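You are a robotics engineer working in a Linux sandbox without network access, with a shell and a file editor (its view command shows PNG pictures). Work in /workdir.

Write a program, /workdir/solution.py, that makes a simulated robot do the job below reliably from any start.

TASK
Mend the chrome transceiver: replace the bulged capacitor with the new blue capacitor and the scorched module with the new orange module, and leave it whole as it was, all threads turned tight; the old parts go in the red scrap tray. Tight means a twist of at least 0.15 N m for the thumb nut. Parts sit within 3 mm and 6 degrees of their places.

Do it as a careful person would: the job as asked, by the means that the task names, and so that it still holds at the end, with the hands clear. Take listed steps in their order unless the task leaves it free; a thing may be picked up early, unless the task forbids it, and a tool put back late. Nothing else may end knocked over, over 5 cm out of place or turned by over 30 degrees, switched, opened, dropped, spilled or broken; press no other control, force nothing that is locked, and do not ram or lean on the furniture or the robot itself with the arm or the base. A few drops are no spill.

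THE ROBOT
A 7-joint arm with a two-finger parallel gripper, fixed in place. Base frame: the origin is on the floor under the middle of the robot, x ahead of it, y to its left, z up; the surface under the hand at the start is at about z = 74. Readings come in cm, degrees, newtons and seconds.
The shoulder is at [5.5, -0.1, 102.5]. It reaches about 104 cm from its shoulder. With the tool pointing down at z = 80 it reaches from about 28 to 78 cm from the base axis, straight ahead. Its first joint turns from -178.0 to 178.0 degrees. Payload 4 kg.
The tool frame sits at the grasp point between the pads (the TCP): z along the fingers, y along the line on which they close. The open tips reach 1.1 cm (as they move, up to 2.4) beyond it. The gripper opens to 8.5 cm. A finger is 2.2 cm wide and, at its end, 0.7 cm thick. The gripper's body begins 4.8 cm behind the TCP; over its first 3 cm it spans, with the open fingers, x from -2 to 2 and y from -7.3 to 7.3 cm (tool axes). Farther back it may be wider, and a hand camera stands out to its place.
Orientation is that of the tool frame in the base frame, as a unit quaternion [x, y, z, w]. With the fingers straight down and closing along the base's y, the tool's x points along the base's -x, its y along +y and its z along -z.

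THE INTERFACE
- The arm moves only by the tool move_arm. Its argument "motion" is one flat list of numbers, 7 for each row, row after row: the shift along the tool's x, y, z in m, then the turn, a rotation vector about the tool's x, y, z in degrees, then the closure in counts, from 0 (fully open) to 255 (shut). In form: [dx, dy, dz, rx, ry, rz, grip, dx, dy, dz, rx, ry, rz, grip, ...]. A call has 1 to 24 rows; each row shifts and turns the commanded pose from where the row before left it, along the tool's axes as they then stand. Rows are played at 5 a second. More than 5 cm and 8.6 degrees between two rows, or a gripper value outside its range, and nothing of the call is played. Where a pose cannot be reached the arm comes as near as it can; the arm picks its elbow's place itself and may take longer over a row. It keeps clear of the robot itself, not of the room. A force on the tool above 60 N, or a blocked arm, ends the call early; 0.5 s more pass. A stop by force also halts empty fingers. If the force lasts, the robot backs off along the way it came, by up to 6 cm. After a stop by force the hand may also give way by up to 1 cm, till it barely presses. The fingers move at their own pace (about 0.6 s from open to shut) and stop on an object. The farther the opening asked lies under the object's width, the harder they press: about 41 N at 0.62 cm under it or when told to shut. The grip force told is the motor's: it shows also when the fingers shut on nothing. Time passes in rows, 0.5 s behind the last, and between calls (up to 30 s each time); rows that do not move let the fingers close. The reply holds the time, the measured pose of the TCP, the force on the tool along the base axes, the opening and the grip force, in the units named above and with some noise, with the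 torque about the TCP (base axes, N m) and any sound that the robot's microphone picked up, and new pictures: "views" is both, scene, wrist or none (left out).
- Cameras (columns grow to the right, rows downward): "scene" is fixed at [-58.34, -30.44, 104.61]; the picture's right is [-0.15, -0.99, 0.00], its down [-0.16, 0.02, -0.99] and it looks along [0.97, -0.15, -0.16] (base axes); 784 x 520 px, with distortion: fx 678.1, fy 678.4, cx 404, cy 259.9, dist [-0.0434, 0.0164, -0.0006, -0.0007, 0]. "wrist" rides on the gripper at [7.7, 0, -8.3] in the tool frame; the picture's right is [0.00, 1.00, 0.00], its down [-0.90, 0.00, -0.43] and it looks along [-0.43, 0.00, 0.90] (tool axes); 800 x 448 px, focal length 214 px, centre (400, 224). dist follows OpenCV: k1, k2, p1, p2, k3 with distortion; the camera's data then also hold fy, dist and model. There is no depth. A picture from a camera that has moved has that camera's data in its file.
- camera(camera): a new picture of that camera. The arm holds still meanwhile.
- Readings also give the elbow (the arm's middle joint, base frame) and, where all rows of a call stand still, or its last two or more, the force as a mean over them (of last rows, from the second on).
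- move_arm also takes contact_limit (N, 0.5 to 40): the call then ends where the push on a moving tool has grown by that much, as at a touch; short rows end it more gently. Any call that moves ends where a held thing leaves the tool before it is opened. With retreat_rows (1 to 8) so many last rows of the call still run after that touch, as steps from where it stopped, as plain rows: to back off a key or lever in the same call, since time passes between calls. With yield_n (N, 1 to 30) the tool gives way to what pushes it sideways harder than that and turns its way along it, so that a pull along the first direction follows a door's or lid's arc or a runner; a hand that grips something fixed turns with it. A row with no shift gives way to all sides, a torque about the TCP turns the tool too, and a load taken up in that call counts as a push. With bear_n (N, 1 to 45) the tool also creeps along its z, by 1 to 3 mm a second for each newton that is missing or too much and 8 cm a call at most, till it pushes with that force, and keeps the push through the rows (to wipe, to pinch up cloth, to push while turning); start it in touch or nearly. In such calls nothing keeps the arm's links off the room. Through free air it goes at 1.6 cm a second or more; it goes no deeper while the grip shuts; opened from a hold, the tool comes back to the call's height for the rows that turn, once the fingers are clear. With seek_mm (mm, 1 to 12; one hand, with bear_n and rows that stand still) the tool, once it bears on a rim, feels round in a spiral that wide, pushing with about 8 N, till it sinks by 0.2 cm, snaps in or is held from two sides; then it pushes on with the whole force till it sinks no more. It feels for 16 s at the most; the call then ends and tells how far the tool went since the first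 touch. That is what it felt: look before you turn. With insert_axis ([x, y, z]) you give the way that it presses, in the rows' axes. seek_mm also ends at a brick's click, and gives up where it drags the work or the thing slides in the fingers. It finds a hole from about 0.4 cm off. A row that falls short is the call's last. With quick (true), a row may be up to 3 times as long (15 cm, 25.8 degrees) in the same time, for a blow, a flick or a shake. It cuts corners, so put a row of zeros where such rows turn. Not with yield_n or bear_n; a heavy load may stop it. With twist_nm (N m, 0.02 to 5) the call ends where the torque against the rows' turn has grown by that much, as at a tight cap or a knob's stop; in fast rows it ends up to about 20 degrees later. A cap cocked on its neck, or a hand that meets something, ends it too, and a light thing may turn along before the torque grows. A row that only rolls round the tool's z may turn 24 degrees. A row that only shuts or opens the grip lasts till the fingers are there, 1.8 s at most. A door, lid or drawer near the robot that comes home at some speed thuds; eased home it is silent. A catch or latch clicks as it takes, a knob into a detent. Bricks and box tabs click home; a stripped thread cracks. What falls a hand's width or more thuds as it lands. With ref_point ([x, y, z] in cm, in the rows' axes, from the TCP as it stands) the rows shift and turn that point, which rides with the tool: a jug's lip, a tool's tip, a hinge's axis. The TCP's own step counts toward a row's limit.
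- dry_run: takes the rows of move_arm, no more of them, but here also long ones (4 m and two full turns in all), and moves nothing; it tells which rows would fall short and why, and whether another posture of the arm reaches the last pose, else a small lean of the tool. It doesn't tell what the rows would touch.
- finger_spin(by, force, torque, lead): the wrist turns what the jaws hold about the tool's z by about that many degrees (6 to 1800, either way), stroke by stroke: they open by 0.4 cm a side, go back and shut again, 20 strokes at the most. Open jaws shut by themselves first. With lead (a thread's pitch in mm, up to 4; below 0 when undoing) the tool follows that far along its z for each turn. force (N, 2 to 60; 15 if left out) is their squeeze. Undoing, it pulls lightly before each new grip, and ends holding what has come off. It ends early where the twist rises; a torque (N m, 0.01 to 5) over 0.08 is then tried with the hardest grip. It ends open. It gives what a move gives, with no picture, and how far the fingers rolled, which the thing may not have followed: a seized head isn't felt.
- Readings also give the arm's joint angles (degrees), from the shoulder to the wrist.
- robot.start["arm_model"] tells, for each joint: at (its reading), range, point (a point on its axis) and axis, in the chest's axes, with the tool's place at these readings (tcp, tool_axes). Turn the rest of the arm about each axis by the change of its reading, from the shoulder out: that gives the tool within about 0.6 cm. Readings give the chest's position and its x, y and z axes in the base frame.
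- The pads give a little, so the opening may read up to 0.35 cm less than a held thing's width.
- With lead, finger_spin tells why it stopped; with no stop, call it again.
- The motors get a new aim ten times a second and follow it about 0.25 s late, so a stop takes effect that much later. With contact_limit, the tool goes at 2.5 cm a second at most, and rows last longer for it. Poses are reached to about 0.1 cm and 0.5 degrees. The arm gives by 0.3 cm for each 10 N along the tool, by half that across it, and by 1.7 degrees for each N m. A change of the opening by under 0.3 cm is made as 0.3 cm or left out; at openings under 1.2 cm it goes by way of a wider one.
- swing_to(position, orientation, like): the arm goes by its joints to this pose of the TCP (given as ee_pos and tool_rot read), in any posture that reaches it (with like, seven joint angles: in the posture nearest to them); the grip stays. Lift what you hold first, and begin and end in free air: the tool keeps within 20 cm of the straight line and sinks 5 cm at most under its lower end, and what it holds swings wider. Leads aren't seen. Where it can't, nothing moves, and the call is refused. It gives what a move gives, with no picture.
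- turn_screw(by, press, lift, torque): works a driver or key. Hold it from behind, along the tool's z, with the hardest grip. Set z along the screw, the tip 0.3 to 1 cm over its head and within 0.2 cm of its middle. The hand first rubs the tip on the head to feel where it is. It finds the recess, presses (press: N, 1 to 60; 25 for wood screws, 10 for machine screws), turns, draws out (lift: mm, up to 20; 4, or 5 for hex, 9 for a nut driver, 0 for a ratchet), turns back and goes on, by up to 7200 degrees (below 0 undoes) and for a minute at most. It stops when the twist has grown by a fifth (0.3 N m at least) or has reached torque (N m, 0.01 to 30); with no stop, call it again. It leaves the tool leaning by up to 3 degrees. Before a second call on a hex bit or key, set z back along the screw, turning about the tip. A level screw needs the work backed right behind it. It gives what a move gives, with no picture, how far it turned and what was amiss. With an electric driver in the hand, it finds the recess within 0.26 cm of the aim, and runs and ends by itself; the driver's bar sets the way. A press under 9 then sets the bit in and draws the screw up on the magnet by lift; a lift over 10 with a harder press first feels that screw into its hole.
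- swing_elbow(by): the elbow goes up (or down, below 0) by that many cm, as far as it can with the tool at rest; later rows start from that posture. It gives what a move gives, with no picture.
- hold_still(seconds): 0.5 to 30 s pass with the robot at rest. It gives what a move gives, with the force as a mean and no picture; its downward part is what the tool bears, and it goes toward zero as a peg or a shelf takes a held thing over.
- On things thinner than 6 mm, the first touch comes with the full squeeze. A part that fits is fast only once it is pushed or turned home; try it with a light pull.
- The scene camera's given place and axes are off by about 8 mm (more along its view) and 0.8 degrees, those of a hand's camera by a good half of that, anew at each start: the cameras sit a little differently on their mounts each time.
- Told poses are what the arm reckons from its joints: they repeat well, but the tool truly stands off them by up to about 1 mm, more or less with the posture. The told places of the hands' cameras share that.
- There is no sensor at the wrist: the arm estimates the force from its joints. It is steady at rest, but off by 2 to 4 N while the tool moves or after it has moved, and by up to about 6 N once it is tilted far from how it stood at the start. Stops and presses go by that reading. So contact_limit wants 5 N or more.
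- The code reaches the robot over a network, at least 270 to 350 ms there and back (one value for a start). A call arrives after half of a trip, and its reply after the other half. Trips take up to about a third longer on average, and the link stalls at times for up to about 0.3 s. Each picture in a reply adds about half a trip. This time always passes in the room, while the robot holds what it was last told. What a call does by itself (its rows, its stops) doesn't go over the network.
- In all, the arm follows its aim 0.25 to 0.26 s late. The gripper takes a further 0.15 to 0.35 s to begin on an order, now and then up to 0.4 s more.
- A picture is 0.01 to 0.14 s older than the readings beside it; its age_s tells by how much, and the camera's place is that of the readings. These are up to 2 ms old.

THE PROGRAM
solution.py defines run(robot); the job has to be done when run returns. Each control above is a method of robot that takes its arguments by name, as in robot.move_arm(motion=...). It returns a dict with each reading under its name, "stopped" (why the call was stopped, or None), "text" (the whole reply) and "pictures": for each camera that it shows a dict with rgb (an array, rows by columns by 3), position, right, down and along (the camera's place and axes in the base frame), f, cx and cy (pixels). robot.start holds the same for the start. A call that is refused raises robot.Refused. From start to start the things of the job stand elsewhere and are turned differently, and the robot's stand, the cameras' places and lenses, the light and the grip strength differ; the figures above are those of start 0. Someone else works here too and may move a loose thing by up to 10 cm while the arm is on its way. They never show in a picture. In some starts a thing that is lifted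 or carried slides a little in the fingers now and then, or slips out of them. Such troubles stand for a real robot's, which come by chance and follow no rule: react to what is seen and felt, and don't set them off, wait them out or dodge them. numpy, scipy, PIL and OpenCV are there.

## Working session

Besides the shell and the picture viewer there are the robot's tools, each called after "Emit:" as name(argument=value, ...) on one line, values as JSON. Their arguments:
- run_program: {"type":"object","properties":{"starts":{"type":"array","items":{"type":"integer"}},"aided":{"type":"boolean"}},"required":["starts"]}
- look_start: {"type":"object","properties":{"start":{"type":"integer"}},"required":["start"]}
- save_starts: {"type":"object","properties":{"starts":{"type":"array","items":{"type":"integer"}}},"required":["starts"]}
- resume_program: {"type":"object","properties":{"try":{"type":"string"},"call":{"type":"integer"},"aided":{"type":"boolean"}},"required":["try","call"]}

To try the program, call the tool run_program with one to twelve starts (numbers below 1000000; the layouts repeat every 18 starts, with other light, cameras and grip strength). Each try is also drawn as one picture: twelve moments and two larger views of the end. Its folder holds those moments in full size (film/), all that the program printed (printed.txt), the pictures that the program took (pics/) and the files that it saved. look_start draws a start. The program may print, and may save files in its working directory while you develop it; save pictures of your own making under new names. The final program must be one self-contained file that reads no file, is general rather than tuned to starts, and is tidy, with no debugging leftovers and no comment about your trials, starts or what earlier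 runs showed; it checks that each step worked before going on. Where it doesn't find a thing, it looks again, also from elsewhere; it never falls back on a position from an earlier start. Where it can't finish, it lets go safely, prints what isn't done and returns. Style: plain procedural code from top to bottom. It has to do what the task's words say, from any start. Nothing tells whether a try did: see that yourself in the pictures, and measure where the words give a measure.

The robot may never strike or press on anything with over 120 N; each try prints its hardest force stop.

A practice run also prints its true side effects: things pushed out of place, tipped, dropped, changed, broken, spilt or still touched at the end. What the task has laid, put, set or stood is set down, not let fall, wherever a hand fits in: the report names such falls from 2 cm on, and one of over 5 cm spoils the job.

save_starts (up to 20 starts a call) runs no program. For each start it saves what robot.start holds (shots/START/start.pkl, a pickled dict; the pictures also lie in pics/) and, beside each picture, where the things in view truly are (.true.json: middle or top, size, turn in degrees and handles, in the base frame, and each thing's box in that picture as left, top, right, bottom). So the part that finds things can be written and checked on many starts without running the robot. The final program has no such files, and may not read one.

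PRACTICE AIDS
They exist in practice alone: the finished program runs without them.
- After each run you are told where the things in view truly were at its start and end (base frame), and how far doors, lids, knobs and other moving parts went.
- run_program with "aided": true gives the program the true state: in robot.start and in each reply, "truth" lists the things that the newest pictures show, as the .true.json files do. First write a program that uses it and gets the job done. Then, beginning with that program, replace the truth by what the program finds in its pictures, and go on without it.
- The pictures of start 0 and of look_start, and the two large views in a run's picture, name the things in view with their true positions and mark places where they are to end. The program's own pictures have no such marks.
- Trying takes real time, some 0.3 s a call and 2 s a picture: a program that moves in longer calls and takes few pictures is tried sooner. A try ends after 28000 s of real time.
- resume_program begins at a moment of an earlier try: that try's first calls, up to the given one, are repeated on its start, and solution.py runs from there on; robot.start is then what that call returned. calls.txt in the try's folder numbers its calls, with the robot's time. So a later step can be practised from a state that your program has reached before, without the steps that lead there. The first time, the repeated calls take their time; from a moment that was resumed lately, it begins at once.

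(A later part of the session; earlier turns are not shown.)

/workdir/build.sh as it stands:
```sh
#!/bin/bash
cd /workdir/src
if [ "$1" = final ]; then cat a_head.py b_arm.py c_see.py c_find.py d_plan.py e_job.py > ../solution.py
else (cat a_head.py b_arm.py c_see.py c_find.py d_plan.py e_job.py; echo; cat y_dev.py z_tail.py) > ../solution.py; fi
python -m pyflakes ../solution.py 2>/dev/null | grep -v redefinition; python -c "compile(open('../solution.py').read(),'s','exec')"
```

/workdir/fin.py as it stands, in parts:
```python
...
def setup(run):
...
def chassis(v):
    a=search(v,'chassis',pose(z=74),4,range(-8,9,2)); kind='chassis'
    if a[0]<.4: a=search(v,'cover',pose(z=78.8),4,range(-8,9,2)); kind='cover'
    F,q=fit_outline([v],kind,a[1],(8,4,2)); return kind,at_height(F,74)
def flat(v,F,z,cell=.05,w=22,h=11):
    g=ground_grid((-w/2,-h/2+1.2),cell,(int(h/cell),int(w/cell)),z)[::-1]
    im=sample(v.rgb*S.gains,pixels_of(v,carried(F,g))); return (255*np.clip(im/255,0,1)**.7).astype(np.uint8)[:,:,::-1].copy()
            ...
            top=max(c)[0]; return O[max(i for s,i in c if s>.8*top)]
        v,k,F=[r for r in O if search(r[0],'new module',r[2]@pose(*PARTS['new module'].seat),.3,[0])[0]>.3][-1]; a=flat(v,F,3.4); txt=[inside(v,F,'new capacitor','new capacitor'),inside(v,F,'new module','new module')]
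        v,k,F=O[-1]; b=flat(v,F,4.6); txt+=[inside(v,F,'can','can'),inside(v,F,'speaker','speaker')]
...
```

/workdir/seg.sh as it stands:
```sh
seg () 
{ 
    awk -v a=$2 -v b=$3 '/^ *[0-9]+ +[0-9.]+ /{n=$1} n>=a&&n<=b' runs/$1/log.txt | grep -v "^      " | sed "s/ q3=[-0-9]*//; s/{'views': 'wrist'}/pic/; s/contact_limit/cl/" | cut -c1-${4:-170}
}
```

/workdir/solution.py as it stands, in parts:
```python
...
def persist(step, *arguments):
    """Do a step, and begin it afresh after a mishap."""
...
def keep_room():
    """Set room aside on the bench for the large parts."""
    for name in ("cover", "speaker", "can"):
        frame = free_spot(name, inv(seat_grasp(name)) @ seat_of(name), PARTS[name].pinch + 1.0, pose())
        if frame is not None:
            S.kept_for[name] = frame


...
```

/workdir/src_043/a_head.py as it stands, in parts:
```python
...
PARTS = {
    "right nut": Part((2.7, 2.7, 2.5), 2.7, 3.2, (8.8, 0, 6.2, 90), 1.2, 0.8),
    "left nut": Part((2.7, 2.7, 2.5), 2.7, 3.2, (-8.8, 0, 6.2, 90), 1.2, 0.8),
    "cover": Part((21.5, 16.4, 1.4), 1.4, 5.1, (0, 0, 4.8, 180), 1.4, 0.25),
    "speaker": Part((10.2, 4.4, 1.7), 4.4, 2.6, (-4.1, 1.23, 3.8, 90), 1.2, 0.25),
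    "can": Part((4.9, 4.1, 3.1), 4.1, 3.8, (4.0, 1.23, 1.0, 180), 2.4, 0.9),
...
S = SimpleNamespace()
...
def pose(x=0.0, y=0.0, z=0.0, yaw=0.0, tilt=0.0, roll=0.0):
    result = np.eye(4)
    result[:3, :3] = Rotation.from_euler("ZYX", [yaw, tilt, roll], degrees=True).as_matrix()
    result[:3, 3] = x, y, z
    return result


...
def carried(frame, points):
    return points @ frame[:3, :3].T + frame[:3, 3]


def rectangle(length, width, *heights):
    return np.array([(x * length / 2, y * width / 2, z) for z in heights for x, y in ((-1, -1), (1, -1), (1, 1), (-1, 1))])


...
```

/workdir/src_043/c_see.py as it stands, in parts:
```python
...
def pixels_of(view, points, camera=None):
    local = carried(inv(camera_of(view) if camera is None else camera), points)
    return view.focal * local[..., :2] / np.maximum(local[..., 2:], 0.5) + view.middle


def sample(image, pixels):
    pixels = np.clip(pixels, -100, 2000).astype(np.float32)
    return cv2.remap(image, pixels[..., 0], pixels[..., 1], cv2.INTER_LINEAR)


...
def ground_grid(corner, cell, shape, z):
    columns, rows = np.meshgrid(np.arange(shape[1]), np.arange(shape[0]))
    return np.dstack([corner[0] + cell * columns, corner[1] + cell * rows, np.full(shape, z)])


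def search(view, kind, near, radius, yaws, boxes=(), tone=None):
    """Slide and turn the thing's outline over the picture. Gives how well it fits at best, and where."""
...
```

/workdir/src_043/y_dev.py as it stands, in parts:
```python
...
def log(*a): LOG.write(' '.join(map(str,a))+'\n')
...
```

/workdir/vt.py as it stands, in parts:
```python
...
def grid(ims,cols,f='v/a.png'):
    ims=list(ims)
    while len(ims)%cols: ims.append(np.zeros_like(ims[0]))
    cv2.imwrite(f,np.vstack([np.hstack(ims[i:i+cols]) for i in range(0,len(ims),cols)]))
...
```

View /workdir/v/a.png

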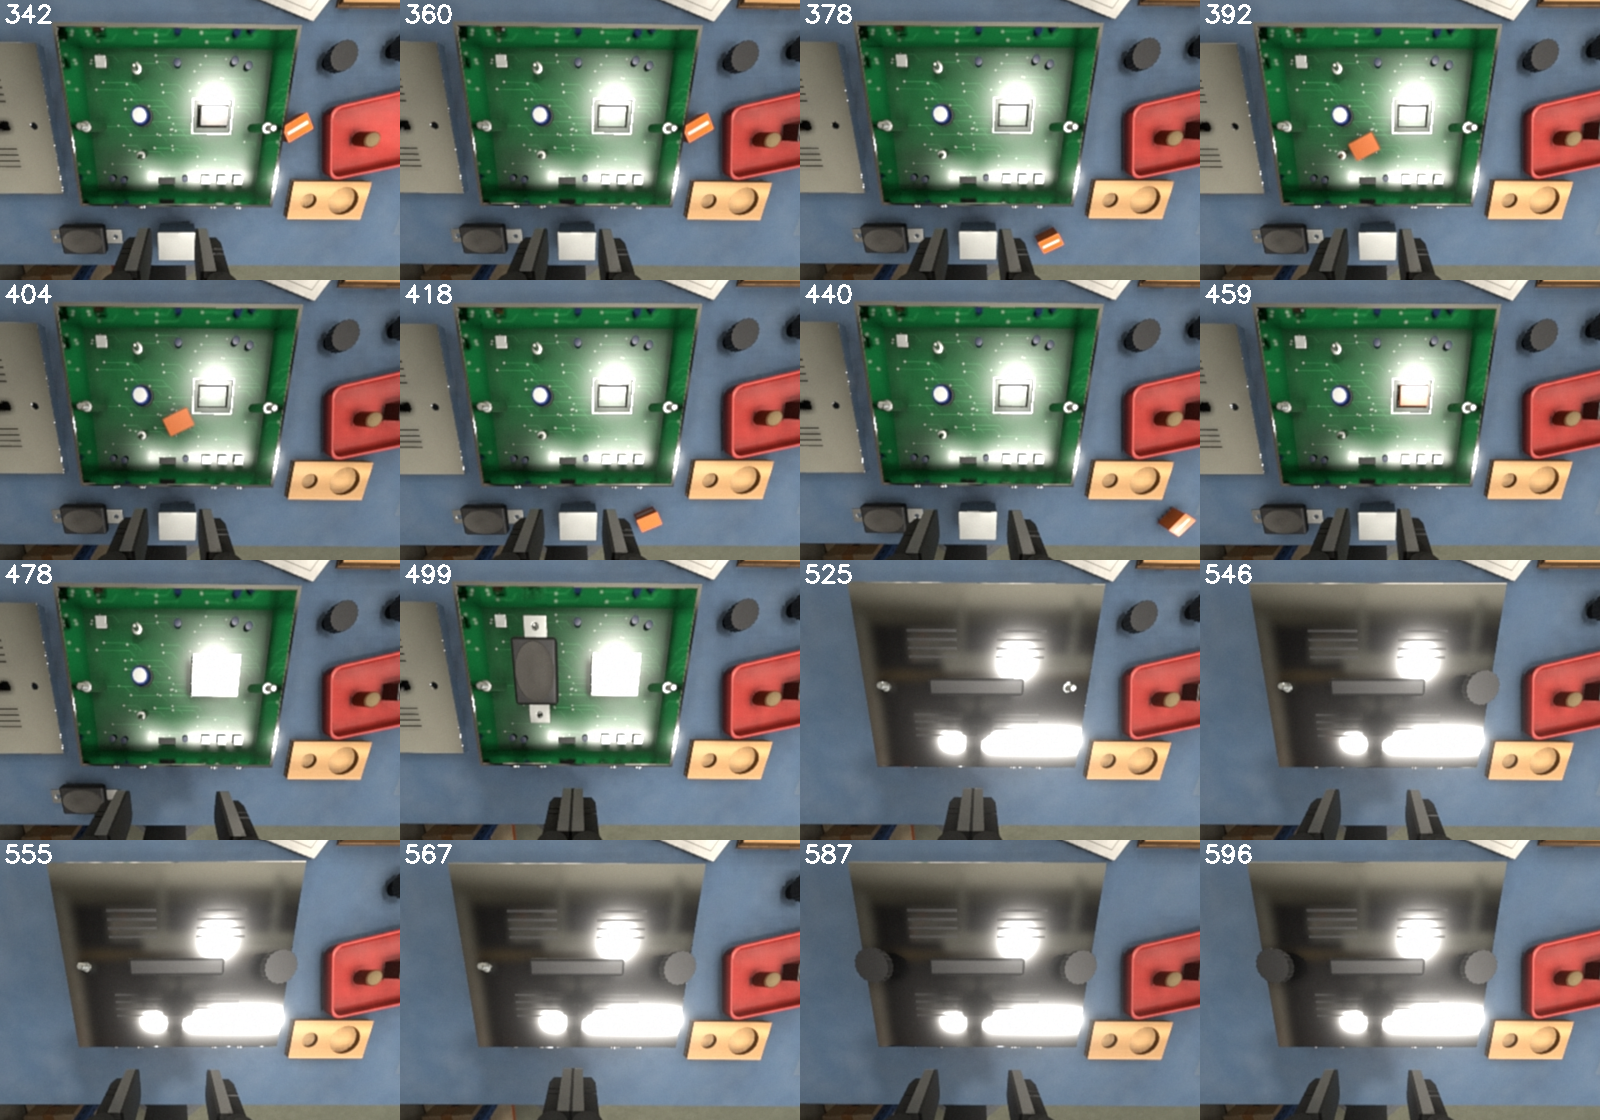

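```bash
cd /workdir && python - <<'E'
s=open('fin.py').read()
s=s.replace("""[r for r in O if search(r[0],'new module',r[2]@pose(*PARTS['new module'].seat),.3,[0])[0]>.3][-1]""",
"""[r for r in O if np.abs(flat(r[0],r[2],4.1)[60:160,250:350].astype(float)-flat(O[-1][0],O[-1][2],4.1)[60:160,250:350]).mean()>14][-1]""")
open('fin.py','w').write(s)
E
rm -f v/a.png; python fin.py $(cd runs; ls -d 044_*)
```

```text
044_start144 chassis moves: []
    capa 0.10  0.0 q1.0 | modu 0.22 -0.4 q0.5 | can 0.11 -0.1 q0.3 | spea 0.07 -0.0 q0.9
044_start145 chassis moves: ['pic 85 1.02 -0.25 74.00 yaw 4.35']
    capa 0.09  0.0 q1.0 | modu 0.26 -3.0 q0.2 | can 0.05 -0.2 q0.5 | spea 0.05 -0.0 q0.9
044_start146 chassis moves: []
    capa 0.10  0.0 q1.0 | modu 0.27  0.1 q0.5 | can 0.05 -0.1 q0.5 | spea 0.12 -0.1 q0.9
044_start147 chassis moves: []
    capa 0.10  0.0 q1.0 | modu 0.29  0.2 q0.4 | can 0.03 -0.0 q0.1 | spea 0.06  0.0 q0.9
044_start148 chassis moves: []
    capa 0.11  0.0 q1.0 | modu 0.29 -4.6 q0.5 | can 0.07  0.1 q0.4 | spea 0.07  0.2 q0.9
044_start149 chassis moves: []
    capa 0.10  0.0 q1.0 | modu 0.20  0.1 q0.4 | can 0.02  0.7 q0.1 | spea 0.17 -0.0 q0.9
044_start150 chassis moves: []
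    capa 0.10  0.0 q1.0 | modu 0.25  0.5 q0.5 | can 0.03  0.3 q0.3 | spea 0.06 -0.2 q0.9
044_start151 chassis moves: []
    capa 0.09  0.0 q1.0 | modu 0.28 -1.1 q0.3 | can 0.08  0.3 q0.4 | spea 0.09 -0.4 q0.9
044_start152 chassis moves: []
    capa 0.11  0.0 q1.0 | modu 0.00 -0.0 q0.0 | can 0.02  0.7 q0.4 | spea 0.21 -0.0 q0.9
044_start153 chassis moves: []
    capa 0.10  0.0 q1.0 | modu 0.32 -0.2 q0.6 | can 0.04  0.2 q0.6 | spea 0.13 -0.3 q0.9
044_start154 chassis moves: []
    capa 0.09  0.0 q1.0 | modu 0.00 -0.0 q0.0 | can 0.02  0.2 q0.4 | spea 0.12  0.0 q0.9
044_start155 chassis moves: []
    capa 0.12  0.0 q1.0 | modu 0.32 -0.2 q0.5 | can 0.08 -0.3 q0.5 | spea 0.07 -0.2 q0.9
```

View /workdir/v/a.png

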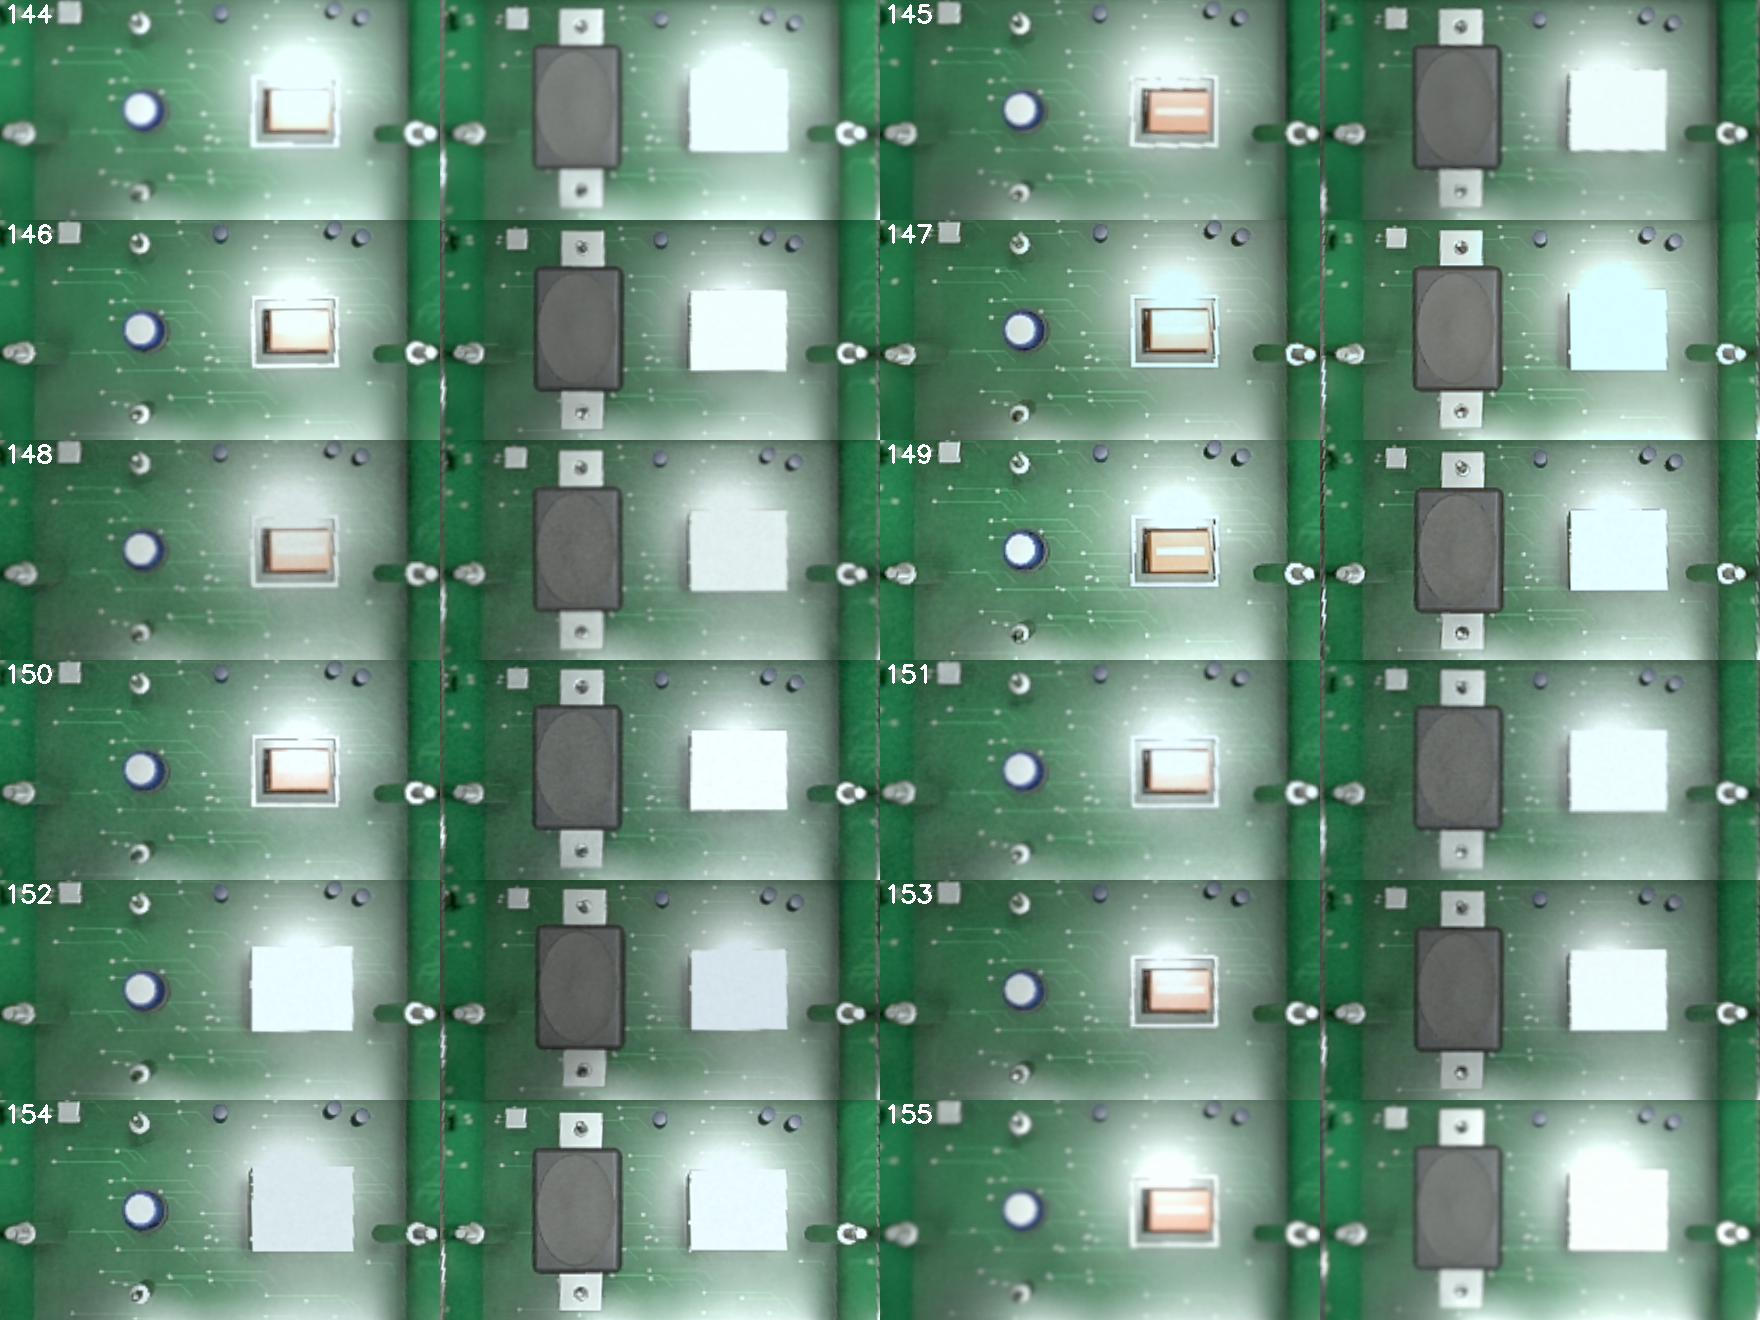

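```bash
cd /workdir && cat > fin2.py <<'E'
from fin import *
ims=[]
for run in sys.argv[1:]:
    V,P=setup(run); O=[r for r in [(v,*chassis(v)) for v in V] if r[1]=='chassis']
    def warm(r):
        a=flat(r[0],r[2],3.4)[100:132,268:332].astype(float); return np.percentile(a[...,2]-a[...,0],97)
    def capin(r): return search(r[0],'new capacitor',r[2]@pose(*PARTS['new capacitor'].seat),.2,[0])[0]>.4
    c=[r for r in O if warm(r)>25]; v,k,F=c[-1]
    g=ground_grid((1,-1.27),.02,(250,300),3.4)[::-1]; im=sample(v.rgb*S.gains,pixels_of(v,carried(F,g))); im=(255*np.clip(im/255,0,1)**1.3).astype(np.uint8)[:,:,::-1].copy()
    for d,col in ((0,(255,0,0)),(15,(0,0,255))): cv2.rectangle(im,(75-d,75-d),(225+d,175+d),col,1)
    cv2.putText(im,'%s/%d'%(run[-3:],v.n),(4,22),0,.7,(0,255,255),2); ims.append(im)
grid(ims,4)
E
python fin2.py $(cd runs; ls -d 044_*); python - <<'E'
from fin import *
V,P=setup('044_start145'); ims=[]
for e in P:
    if 38<=e[0]<=92:
        im=cv2.imread(e[1])[:300,150:650].copy(); cv2.putText(im,str(e[0]),(4,22),0,.8,(255,255,255),2); ims.append(im)
grid(ims,3,'v/b.png')
E
```

```text
(no output)
```

View /workdir/v/a.png

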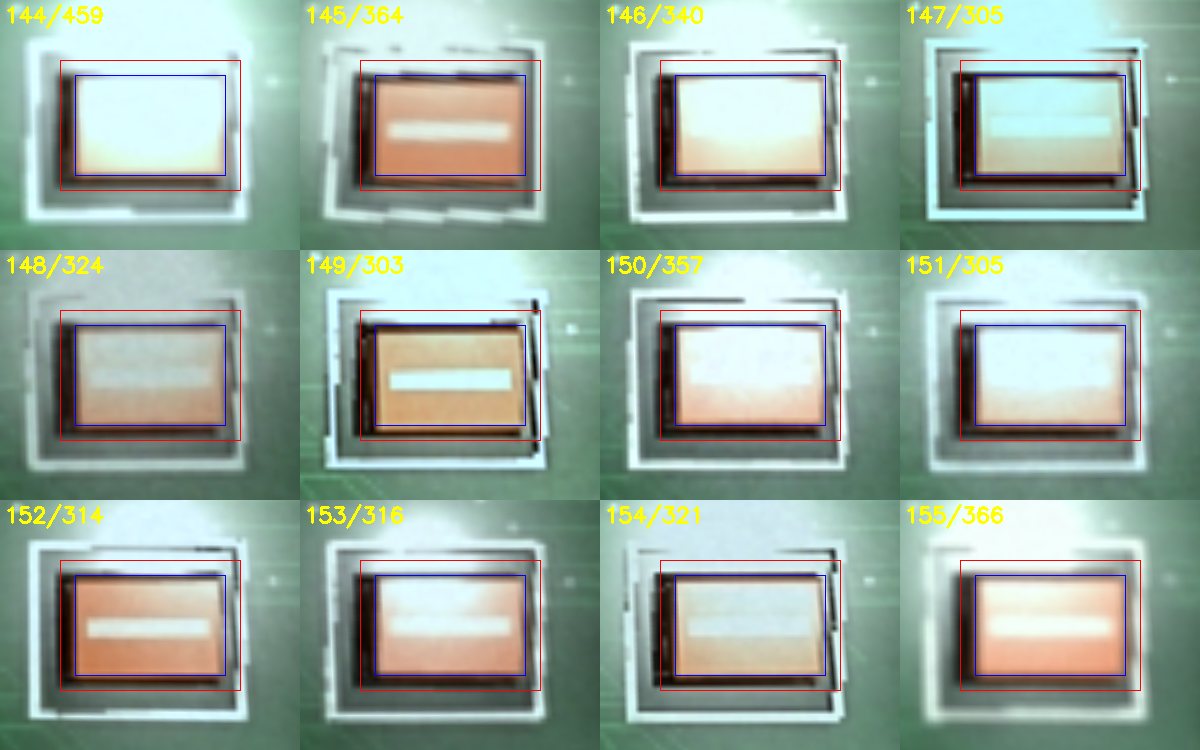

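View /workdir/v/b.png

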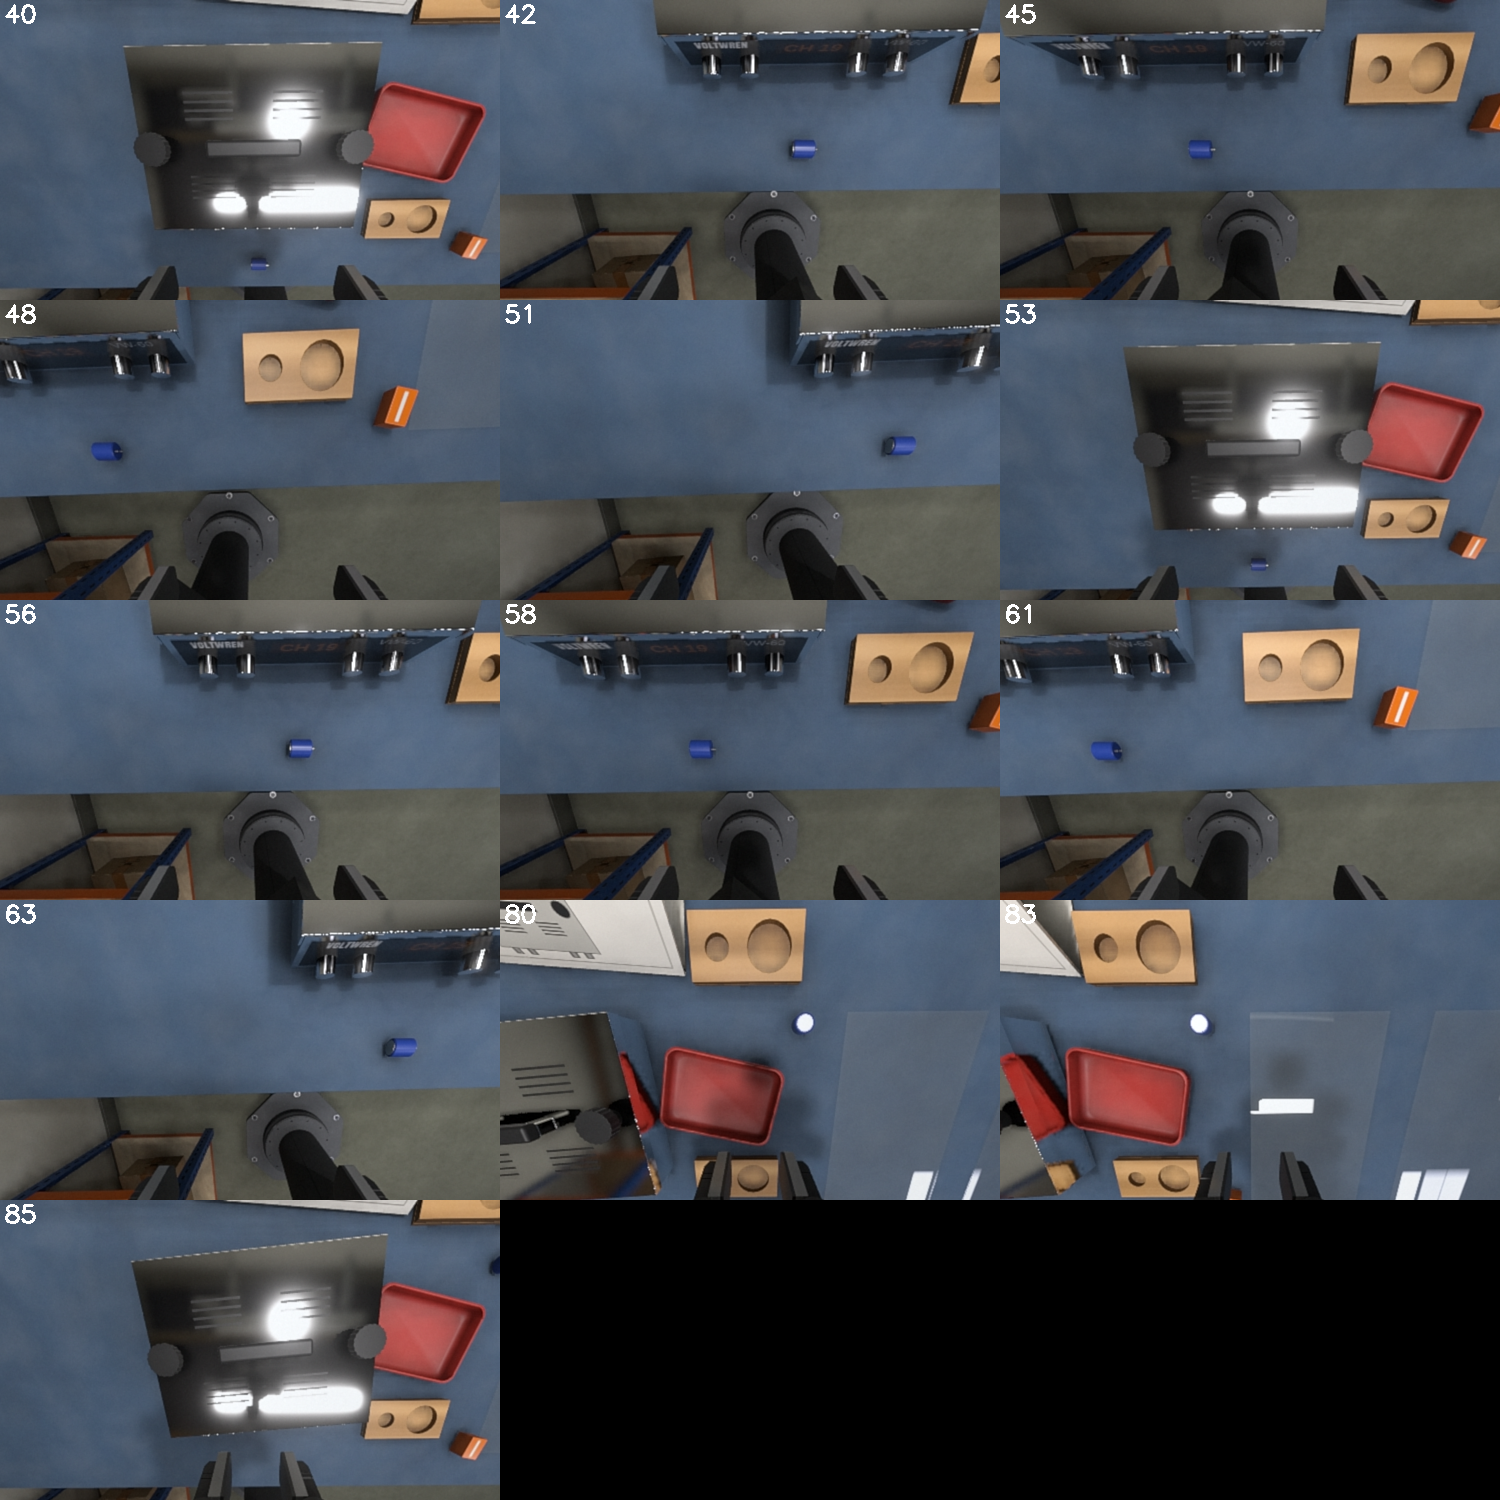

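```bash
cd /workdir && cp solution.py final_044.py && ./build.sh && cat >> solution.py <<'E'

_note=note
def note(reply):
    r=_note(reply)
    if WATCH:
        t=[t for t in S.robot.r.camera(camera='scene')['truth'] if t['name']=='chrome cover' and 'centre' in t]
        log('   cover',t and (np.round(carried(inv(S.world),np.array(t[0]['centre'])),1),t[0]['yaw']),S.reply['joint angles'])
    return r
WATCH=[]
_seize=seize
def seize(*a,**k): WATCH.append(1); return _seize(*a,**k)
def mend():
    persist(find_transceiver); persist(survey); keep_room(); persist(stand_up,"new capacitor")
E
```

```text
(no output)
```

Emit:
run_program(starts=[145], aided=true)

```text
start 145: the program ran to its end; ended at 174 s after 81 calls; force stops 0; side effects: none; picture: runs/045_start145/film.png
truly, at the start (base frame, cm): chrome cover middle [43.0, -35.9, 81.0], turned -135.0 degrees; blue capacitor middle [31.4, -25.6, 74.9], turned -136.0 degrees; orange module middle [13.5, -47.5, 75.2], turned 123.0 degrees; thumb nut middle [49.2, -29.7, 81.4], turned -135.0 degrees; thumb nut middle [36.8, -42.2, 81.4], turned -135.0 degrees; red scrap tray top [30.6, -49.9, 74.4], turned -148.0 degrees
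truly, at the end (base frame, cm): chrome cover middle [43.0, -35.9, 81.0], turned -135.0 degrees; blue capacitor middle [29.5, -60.8, 75.2], turned -161.0 degrees; orange module middle [13.5, -47.5, 75.2], turned 123.0 degrees; thumb nut middle [49.2, -29.7, 81.4], turned -135.0 degrees; thumb nut middle [36.8, -42.2, 81.4], turned -146.0 degrees; red scrap tray top [30.6, -49.9, 74.4], turned -148.0 degrees; short bubble sheet middle [14.0, -61.4, 74.2], its own corners [[10.5, -47.9, 74.2], [0.6, -57.8, 74.2], [17.5, -74.8, 74.2], [27.4, -64.9, 74.2]], 100% lying open; red scrap tray middle [30.6, -49.9, 75.1], turned -148.0 degrees; transceiver chassis middle [42.5, -35.5, 77.7], turned -135.0 degrees; long bubble sheet middle [-9.0, -84.4, 74.2], its own corners [[-32.3, -90.7, 74.2], [-15.4, -107.7, 74.2], [14.3, -78.0, 74.2], [-2.6, -61.0, 74.2]], 100% lying open
Not done: the right nut is not fitted and checked
Not done: the left nut is not fitted and checked
Not done: the cover is not fitted and checked
Not done: the speaker is not fitted and checked
Not done: the can is not fitted and checked
Not done: the old capacitor is not in the scrap tray
Not done: the new capacitor is not fitted and checked
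Not done: the old module is not in the scrap tray
Not done: the new module is not fitted and checked
sim 173.7 real 106 cpu 12
```

```bash
cd /workdir && cp final_044.py solution.py; . seg.sh; seg 045_start145 48 80 150
```

```text
  48  124.6 move_ -14.27 -21.99  88.98 y  88 l  6 w3.04 F[2 1 0]  
   cover (array([-0., -0., 81.]), -135.0) [-16.8, 13.4, -1.4, 125.4, 5.6, 36.2, -35.7]
  49  129.8 swing  -0.52 -15.57  89.02 y 178 l 35 w3.04 F[0 0 0]  
   cover (array([-0., -0., 81.]), -135.0) [-17.4, 30.5, 0.1, 110.4, 34.5, 62.6, 38.3]
  50  131.5 move_  -0.48 -15.62  80.33 y 178 l 35 w3.04 F[ 0 -1 -1]  
   cover (array([-0., -0., 81.]), -135.0) [-15.9, 41.3, 2.3, 113.5, 38.5, 50.9, 29.6]
  51  134.6 move_  -0.48 -15.57  76.83 y 178 l 35 w3.04 F[0 0 0] {'cl': 6} 
   cover (array([-0., -0., 81.]), -135.0) [-15.2, 46.0, 3.5, 113.8, 40.3, 46.2, 26.4]
  52  136.7 move_  -0.48 -15.57  76.84 y 178 l 35 w1.80 F[0 0 0]  
   cover (array([-0., -0., 81.]), -135.0) [-15.2, 46.0, 3.5, 113.9, 40.3, 46.2, 26.4]
  53  138.6 move_  -0.53 -15.66  88.97 y 178 l 35 w1.80 F[ 0  0 -1]  
   cover (array([-0., -0., 81.]), -135.0) [-17.3, 30.4, 0.3, 110.6, 34.3, 62.4, 38.3]
>> park new capacitor
>> free_spot new capacitor
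  54  140.4 move_  -0.54 -15.58  89.04 y 178 l 35 w1.80 F[ 0  0 -1] pic 
   cover (array([-0., -0., 81.]), -135.0) [-17.2, 30.4, 0.4, 110.5, 34.3, 62.6, 38.3]
   inhand lifted new capacitor [ 0.01 -0.08 -0.  ] tilt 90/90 dyaw -0.7 w 1.8
  55  148.5 swing  28.66   7.03  88.94 y 150 l 55 w1.80 F[ 3 -1  1]  
   cover (array([-0., -0., 81.]), -135.0) [-93.3, 66.9, -2.3, 46.1, -49.5, 89.1, 118.0]
  56  150.4 move_  28.69   7.06  80.11 y 150 l 55 w1.80 F[ 2 -1  0]  
   cover (array([-0., -0., 81.]), -135.0) [-93.5, 74.5, -2.8, 46.0, -49.1, 84.3, 123.6]
  57  156.3 move_  28.73   7.01  76.40 y 150 l 55 w1.80 F[ 2 -1  2] {'cl': 6} STOP
   cover (array([-0., -0., 81.]), -135.0) [-93.1, 78.2, -1.6, 44.5, -50.3, 83.4, 125.7]
   set_down new capacitor -0.20
  58  158.0 move_  28.72   7.02  76.40 y 150 l 55 w2.84 F[ 2 -1  1]  
   cover (array([-0., -0., 81.]), -135.0) [-93.1, 78.2, -1.6, 44.5, -50.3, 83.4, 125.7]
  59  159.9 move_  28.76   7.00  89.08 y 150 l 55 w2.84 F[ 3 -1  2]  
   cover (array([-0., -0., 81.]), -135.0) [-93.4, 66.7, -2.5, 46.1, -49.1, 89.1, 117.8]
  60  166.0 swing  21.95  -0.80  88.99 y  90 l  6 w2.84 F[ 1 -1  1]  
   cover (array([-0., -0., 81.]), -135.0) [-68.8, 36.7, 0.6, 84.8, -3.5, 53.0, 26.1]
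  61  167.8 move_  21.95  -0.80  88.97 y  90 l  6 w2.84 F[ 2 -1  1] pic 
   cover (array([-0., -0., 81.]), -135.0) [-68.9, 36.8, 0.6, 84.8, -3.5, 53.1, 26.1]
  62  170.2 swing  32.02  -0.83  88.99 y  90 l  6 w2.84 F[1 1 0]  
   cover (array([-0., -0., 81.]), -135.0) [-78.2, 42.6, 0.6, 73.2, -4.3, 59.3, 35.5]
  63  171.9 move_  32.01  -0.83  88.99 y  90 l  6 w2.84 F[1 1 0] pic 
   cover (array([-0., -0., 81.]), -135.0) [-78.2, 42.6, 0.6, 73.2, -4.3, 59.3, 35.5]
   locate new capacitor 27.03 8.07 74.00 yaw -170.0 moved 0.1 err -0.06 -0.05 0.00 dyaw 35.9 tilt 0/0
  64  173.7 move_  32.05  -0.79  92.94 y  90 l  6 w2.84 F[1 0 0]  
   cover (array([-0., -0., 81.]), -135.0) [-78.1, 40.4, 0.9, 69.6, -4.2, 65.1, 35.1]
```

```bash
cd /workdir && cmp solution.py final_044.py && wc -l src/*.py solution.py && cat src/a_head.py src/b_arm.py
```

```text
   174 src/a_head.py
   152 src/b_arm.py
   317 src/c_find.py
   268 src/c_see.py
   241 src/d_plan.py
   378 src/e_job.py
   136 src/y_dev.py
    36 src/z_tail.py
  1530 solution.py
  3232 total
"""Mend the chrome transceiver: open it, change the capacitor and the module, and close it again.

Lengths are in cm and angles in degrees. Poses are 4 x 4 matrices in the work frame, which is laid
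on the transceiver once it is found: x to the right, y away from the robot, z up from the floor.
A thing's own frame sits in the middle of its foot, and the fingers close along its y.
"""
from collections import namedtuple
from itertools import product
from types import SimpleNamespace

import cv2
import numpy as np
from numpy.linalg import inv, norm
from scipy.spatial.transform import Rotation

BENCH = 74.0
CRUISE = 89.0
UPPER_ARM, FOREARM, WRIST_TO_TCP = 42.1, 31.4, 30.95
FULL_STRETCH = 72.8
FULL_OPENING = 8.51
FINGERTIP = 2.4
THINNEST = 1.4

CHASSIS = (21.5, 16.4, 6.2)
OPEN_CHASSIS = (21.0, 16.0, 6.0)
INNER_CHASSIS = (19.4, 14.6)
KNOBS, BOARD = 1.4, 1.0
SMALL_COMPONENTS = ((-8, 6.3), (0, 6.3), (5.8, 6.5), (7.3, 6.1), (-7.8, -5.8), (-6.5, -6), (1, -5.9), (3.5, -6), (5.5, -6), (7.5, -6))
TRAY = (12.0, 8.5, 2.2)
TRAY_FLOOR = 0.4
BLOCK = (10.0, 5.1, 1.3)
BENCH_TINT = np.array([0.77, 1.0, 1.2])
MAP_CORNER, MAP_CELL, MAP_SHAPE = np.array([-44.0, -28.0]), 0.5, (88, 176)
SURVEY_SPOTS = ((22, -2), (0, -6), (-22, -2))
LOOKOUT = ((-37, -27), (42, 6))
BEHIND, BEHIND_SLOPE = 11.5, 0.3
RACK_POST, RACK_ROOM = np.array([-35.0, -52.0, 0.0]), 12.0

# size: length, width, height. pinch: width between the pads. hold: height of the TCP over the foot.
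# seat: x, y, height of the foot and turn in the chassis. lead_in: the highest that a miss can end over
# the seat. rests: a part that stops lower than this over its seat has found it.
Part = namedtuple("Part", "size pinch hold seat lead_in rests")
PARTS = {
    "right nut": Part((2.7, 2.7, 2.5), 2.7, 3.2, (8.8, 0, 6.2, 90), 1.2, 0.8),
    "left nut": Part((2.7, 2.7, 2.5), 2.7, 3.2, (-8.8, 0, 6.2, 90), 1.2, 0.8),
    "cover": Part((21.5, 16.4, 1.4), 1.4, 5.1, (0, 0, 4.8, 180), 1.4, 0.25),
    "speaker": Part((10.2, 4.4, 1.7), 4.4, 2.6, (-4.1, 1.23, 3.8, 90), 1.2, 0.25),
    "can": Part((4.9, 4.1, 3.1), 4.1, 3.8, (4.0, 1.23, 1.0, 180), 2.4, 0.9),
    "old capacitor": Part((1.8, 1.8, 2.7), 1.8, 3.8, (-4.1, 1.23, 1.0, 180), 0.6, 0.9),
    "new capacitor": Part((1.8, 1.8, 2.4), 1.8, 3.7, (-4.1, 1.23, 1.0, 180), 0.6, 0.9),
    "old module": Part((3.0, 2.0, 2.4), 2.0, 3.5, (4.0, 1.23, 1.0, 180), 0.8, 0.9),
    "new module": Part((3.0, 2.0, 2.4), 2.0, 3.5, (4.0, 1.23, 1.0, 180), 0.8, 0.9),
}
NUTS = ("right nut", "left nut")
NUT_NECK = (1.5, 1.2)
PINS = 0.3
SPEAKER_PERCHES = ((6.0, 0), (3.8, 0), (3.8, 15), (1.0, 18), (1.0, 35))
LATCHED = ("new capacitor", "new module", "can")
HANDLE = (7.5, 1.4, 4.4)
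PITCH, TIGHT = 1.0, 0.25
SLIDE = 0.3
AIMS = ((0, 0), (0.2, 0), (-0.2, 0))

# goal: pose of the tool. width: between the pads. way: how the part is to rest when it is set down.
# cost: 0 for the grasp that puts a part in, and from PLAIN on for one that only moves it as it lies.
Grasp = namedtuple("Grasp", "goal width cost way")
PLAIN, AWKWARD = 0.9, 1.6

S = SimpleNamespace()


class Mishap(Exception):
    """A step went wrong in a way that a fresh attempt may mend."""


class Stuck(Exception):
    """The job cannot be carried on."""


# ---------------------------------------------------------------- geometry

def pose(x=0.0, y=0.0, z=0.0, yaw=0.0, tilt=0.0, roll=0.0):
    result = np.eye(4)
    result[:3, :3] = Rotation.from_euler("ZYX", [yaw, tilt, roll], degrees=True).as_matrix()
    result[:3, 3] = x, y, z
    return result


def hand_pose(x, y, z, yaw, tilt=0.0):
    """The tool pointing down, its camera on the side that yaw names; tilt swings the fingers that way."""
    return pose(x, y, z, yaw) @ np.diag([1.0, -1.0, -1.0, 1.0]) @ pose(tilt=tilt)


def raised(frame, by):
    return pose(z=by) @ frame


def at_height(frame, z):
    return raised(frame, z - frame[2, 3])


def yaw_of(frame):
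    x, y = (frame[1, 1], -frame[0, 1]) if abs(frame[2, 1]) < 0.7 else frame[:2, 0]
    return np.degrees(np.arctan2(y, x))


def is_upright(frame):
    return frame[2, 2] > 0.8


def is_lying(frame):
    return abs(frame[2, 2]) <= 0.8


def turn_between(first, second):
    return Rotation.from_matrix(first[:3, :3].T @ second[:3, :3]).as_rotvec(degrees=True)


def gap_between(first, second):
    return norm(first[:2, 3] - second[:2, 3])


def carried(frame, points):
    return points @ frame[:3, :3].T + frame[:3, 3]


def rectangle(length, width, *heights):
    return np.array([(x * length / 2, y * width / 2, z) for z in heights for x, y in ((-1, -1), (1, -1), (1, 1), (-1, 1))])


def circle(diameter, *heights):
    angles = np.radians(np.arange(0, 360, 15))
    return np.array([(diameter / 2 * np.cos(a), diameter / 2 * np.sin(a), z) for z in heights for a in angles])


def size_of(name):
    return TRAY if name == "tray" else PARTS[name].size


def middle_of(name, frame):
    return carried(frame, np.array([0, 0, size_of(name)[2] / 2]))


def solid_of(name):
    length, width, height = size_of(name)
    if name in NUTS:
        return np.vstack([circle(length, NUT_NECK[1], height), circle(NUT_NECK[0], 0)])
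    return rectangle(length, width, 0, height)


def resting(name, frame):
    """The pose of a thing that is turned like frame and rests on the level z = 0, its middle over the origin."""
    return pose(*-middle_of(name, frame)[:2], -carried(frame, solid_of(name))[:, 2].min()) @ frame


def is_round(name):
    return size_of(name)[0] == size_of(name)[1]


def turned_over(name, frame, turn):
    """The pose of a thing that is turned in its own axes, with its body on the same spot and level as before."""
    body = np.array([0, 0, (size_of(name)[2] + PINS * name.startswith("new")) / 2])
    way = resting(name, frame @ turn)
    return pose(*(carried(frame, body) - carried(way, body))[:2], carried(frame, solid_of(name))[:, 2].min()) @ way


def seat_of(name):
    return S.chassis @ pose(*PARTS[name].seat)


def places():
    return {**S.place, **{name: seat_of(name) for name in S.seated}}


# ---------------------------------------------------------------- the arm

def posture(goal, stretch=71.3):
    """Joint angles that reach goal with the elbow up, or None where that comes close to a limit or the rack."""
    goal = S.world @ goal
    wrist = goal[:3, 3] - WRIST_TO_TCP * goal[:3, 2] - S.shoulder
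    span, heading = norm(wrist), np.degrees(np.arctan2(wrist[1], wrist[0]))
    if not 29 < span < stretch or heading > S.leftmost:
        return None
    elbow = np.arccos((span ** 2 - UPPER_ARM ** 2 - FOREARM ** 2) / (2 * UPPER_ARM * FOREARM))
    lift = np.arccos(wrist[2] / span) - np.arctan2(FOREARM * np.sin(elbow), UPPER_ARM + FOREARM * np.cos(elbow))
    lift, elbow = np.degrees([lift, elbow])
    rest = inv(pose(yaw=heading, tilt=lift + elbow)) @ goal @ pose(yaw=180)
    roll, bend, spin = Rotation.from_matrix(rest[:3, :3]).as_euler("ZYZ", degrees=True)
    if abs(roll) > 110 or not 12 < bend < 110 or abs(spin) > 150:
        return None
    return [heading, lift, 0.0, elbow, -roll, bend, -spin]


def tool():
    """The measured pose of the TCP."""
    result = pose(*S.reply["ee_pos"])
    result[:3, :3] = Rotation.from_quat(S.reply["tool_rot"]).as_matrix()
    return inv(S.world) @ result


def note(reply):
    """Keep a reply, and notice a part that has left the fingers."""
    S.reply = reply
    S.snapped = S.snapped or "snap" in reply["text"]
    if S.held and (reply["width"] < THINNEST - 0.6 or "left the tool" in reply["text"]):
        name = S.fallen = S.held
        S.held, S.aim = None, tool()
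        S.tumbled.add(name)
        S.place[name] = pose(*S.aim[:2, 3], BENCH, yaw_of(S.aim @ S.grasp))
        raise Mishap(f"the {name} slipped out of the fingers")
    return reply


def play(rows, **options):
    return note(S.robot.move_arm(motion=[float(value) for row in rows for value in [*row, S.grip]], **options))


def move(goal, step=4.5, **options):
    """Go to goal in a straight line. Tells whether the tool got there without a stop."""
    start = S.aim
    turn, shift = turn_between(start, goal), goal[:3, 3] - start[:3, 3]
    count = int(max(1, np.ceil(norm(shift) / step), np.ceil(norm(turn) / 8)))
    rows = []
    for index in range(count):
        axes = start[:3, :3] @ Rotation.from_rotvec(turn * index / count, degrees=True).as_matrix()
        rows.append([*(axes.T @ shift / count / 100), *(turn / count)])
    for first in range(0, count, 24):
        reply = play(rows[first:first + 24], **options)
        if "out of reach" in reply["text"]:
            S.aim = tool()
            raise Mishap("a place was out of reach")
        if reply["stopped"]:
            done = (tool()[:3, 3] - start[:3, 3]) @ shift / max(shift @ shift, 1e-9)
            S.aim = pose(*(shift * (done - 1))) @ goal
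            if not options:
                S.aim = tool()
                raise Mishap("the arm met something on its way")
            return False
    off = tool()[:3, 3] - goal[:3, 3]
    S.aim = pose(*off) @ goal if norm(off) > 0.25 else goal
    return True


def rest(**options):
    return play([[0] * 6] * 2, **options)


def rise(height=CRUISE):
    if S.aim[2, 3] < height - 0.7:
        move(at_height(S.aim, height))


def swing(goal):
    """Go to goal by the joints. Tells whether the arm found a way."""
    joints, target = posture(goal, FULL_STRETCH), S.world @ goal
    if joints is None:
        return False
    try:
        note(S.robot.swing_to(position=target[:3, 3].tolist(), like=[float(angle) for angle in joints],
                              orientation=Rotation.from_matrix(target[:3, :3]).as_quat().tolist()))
    except S.robot.Refused:
        return False
    S.aim = goal
    if S.reply["stopped"] or norm(tool()[:3, 3] - goal[:3, 3]) > 1:
        S.aim = tool()
        raise Mishap("the arm met something on its way")
    return True


def facing_out(spot, z, tilt=0.0):
    """The tool over a spot, or as near to it as the arm is at ease, its camera on the side away from the robot."""
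    shoulder = carried(inv(S.world), S.shoulder)[:2]
    x, y = spot - shoulder
    return pose(*shoulder, 0, np.degrees(np.arctan2(y, x))) @ hand_pose(np.clip(np.hypot(x, y), 40, 55), 0, z, 0, tilt)


def travel(goal):
    """Go up, and across to goal, which has to be in free air; in stages where one swing won't do."""
    rise()
    if swing(goal):
        return
    if posture(goal, FULL_STRETCH) is None:
        raise Mishap("a place was out of reach")
    stages = [facing_out(spot, CRUISE + 4) for spot in np.linspace(S.aim[:2, 3], goal[:2, 3], 3)]
    for stage in (*stages, goal):
        if not swing(stage):
            move(stage)


def lower(goal, expected, step=0.2):
    """Go down to goal or to a touch; a touch more than expected over goal is felt twice. Gives the height left."""
    before = None
    for _ in range(5):
        arrived = move(goal, step=step, contact_limit=6)
        left = tool()[2, 3] - goal[2, 3]
        if arrived and left > 0.25:
            continue
        if arrived:
            return 0.0
        if left <= expected or (before is not None and abs(left - before) < 0.15):
            break
        before = left
        move(raised(S.aim, 0.5))
    return left


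def feel_in(force):
    """Bear on the held part and feel round for its seat, then ease off. Tells whether it found a hold."""
    reply = play([[0] * 6] * 3, bear_n=force, seek_mm=3)
    if not reply["stopped"]:
        play([[0] * 6] * 4, bear_n=4)
    S.aim = tool()
    return "sank" in reply["text"]


def open_to(width):
    S.held = None
    S.grip = int(round(np.clip(254 * (1 - width / FULL_OPENING), 0, 255)))
    play([[0] * 6])


def shut():
    S.grip = 255
    return play([[0] * 6])["width"]
```

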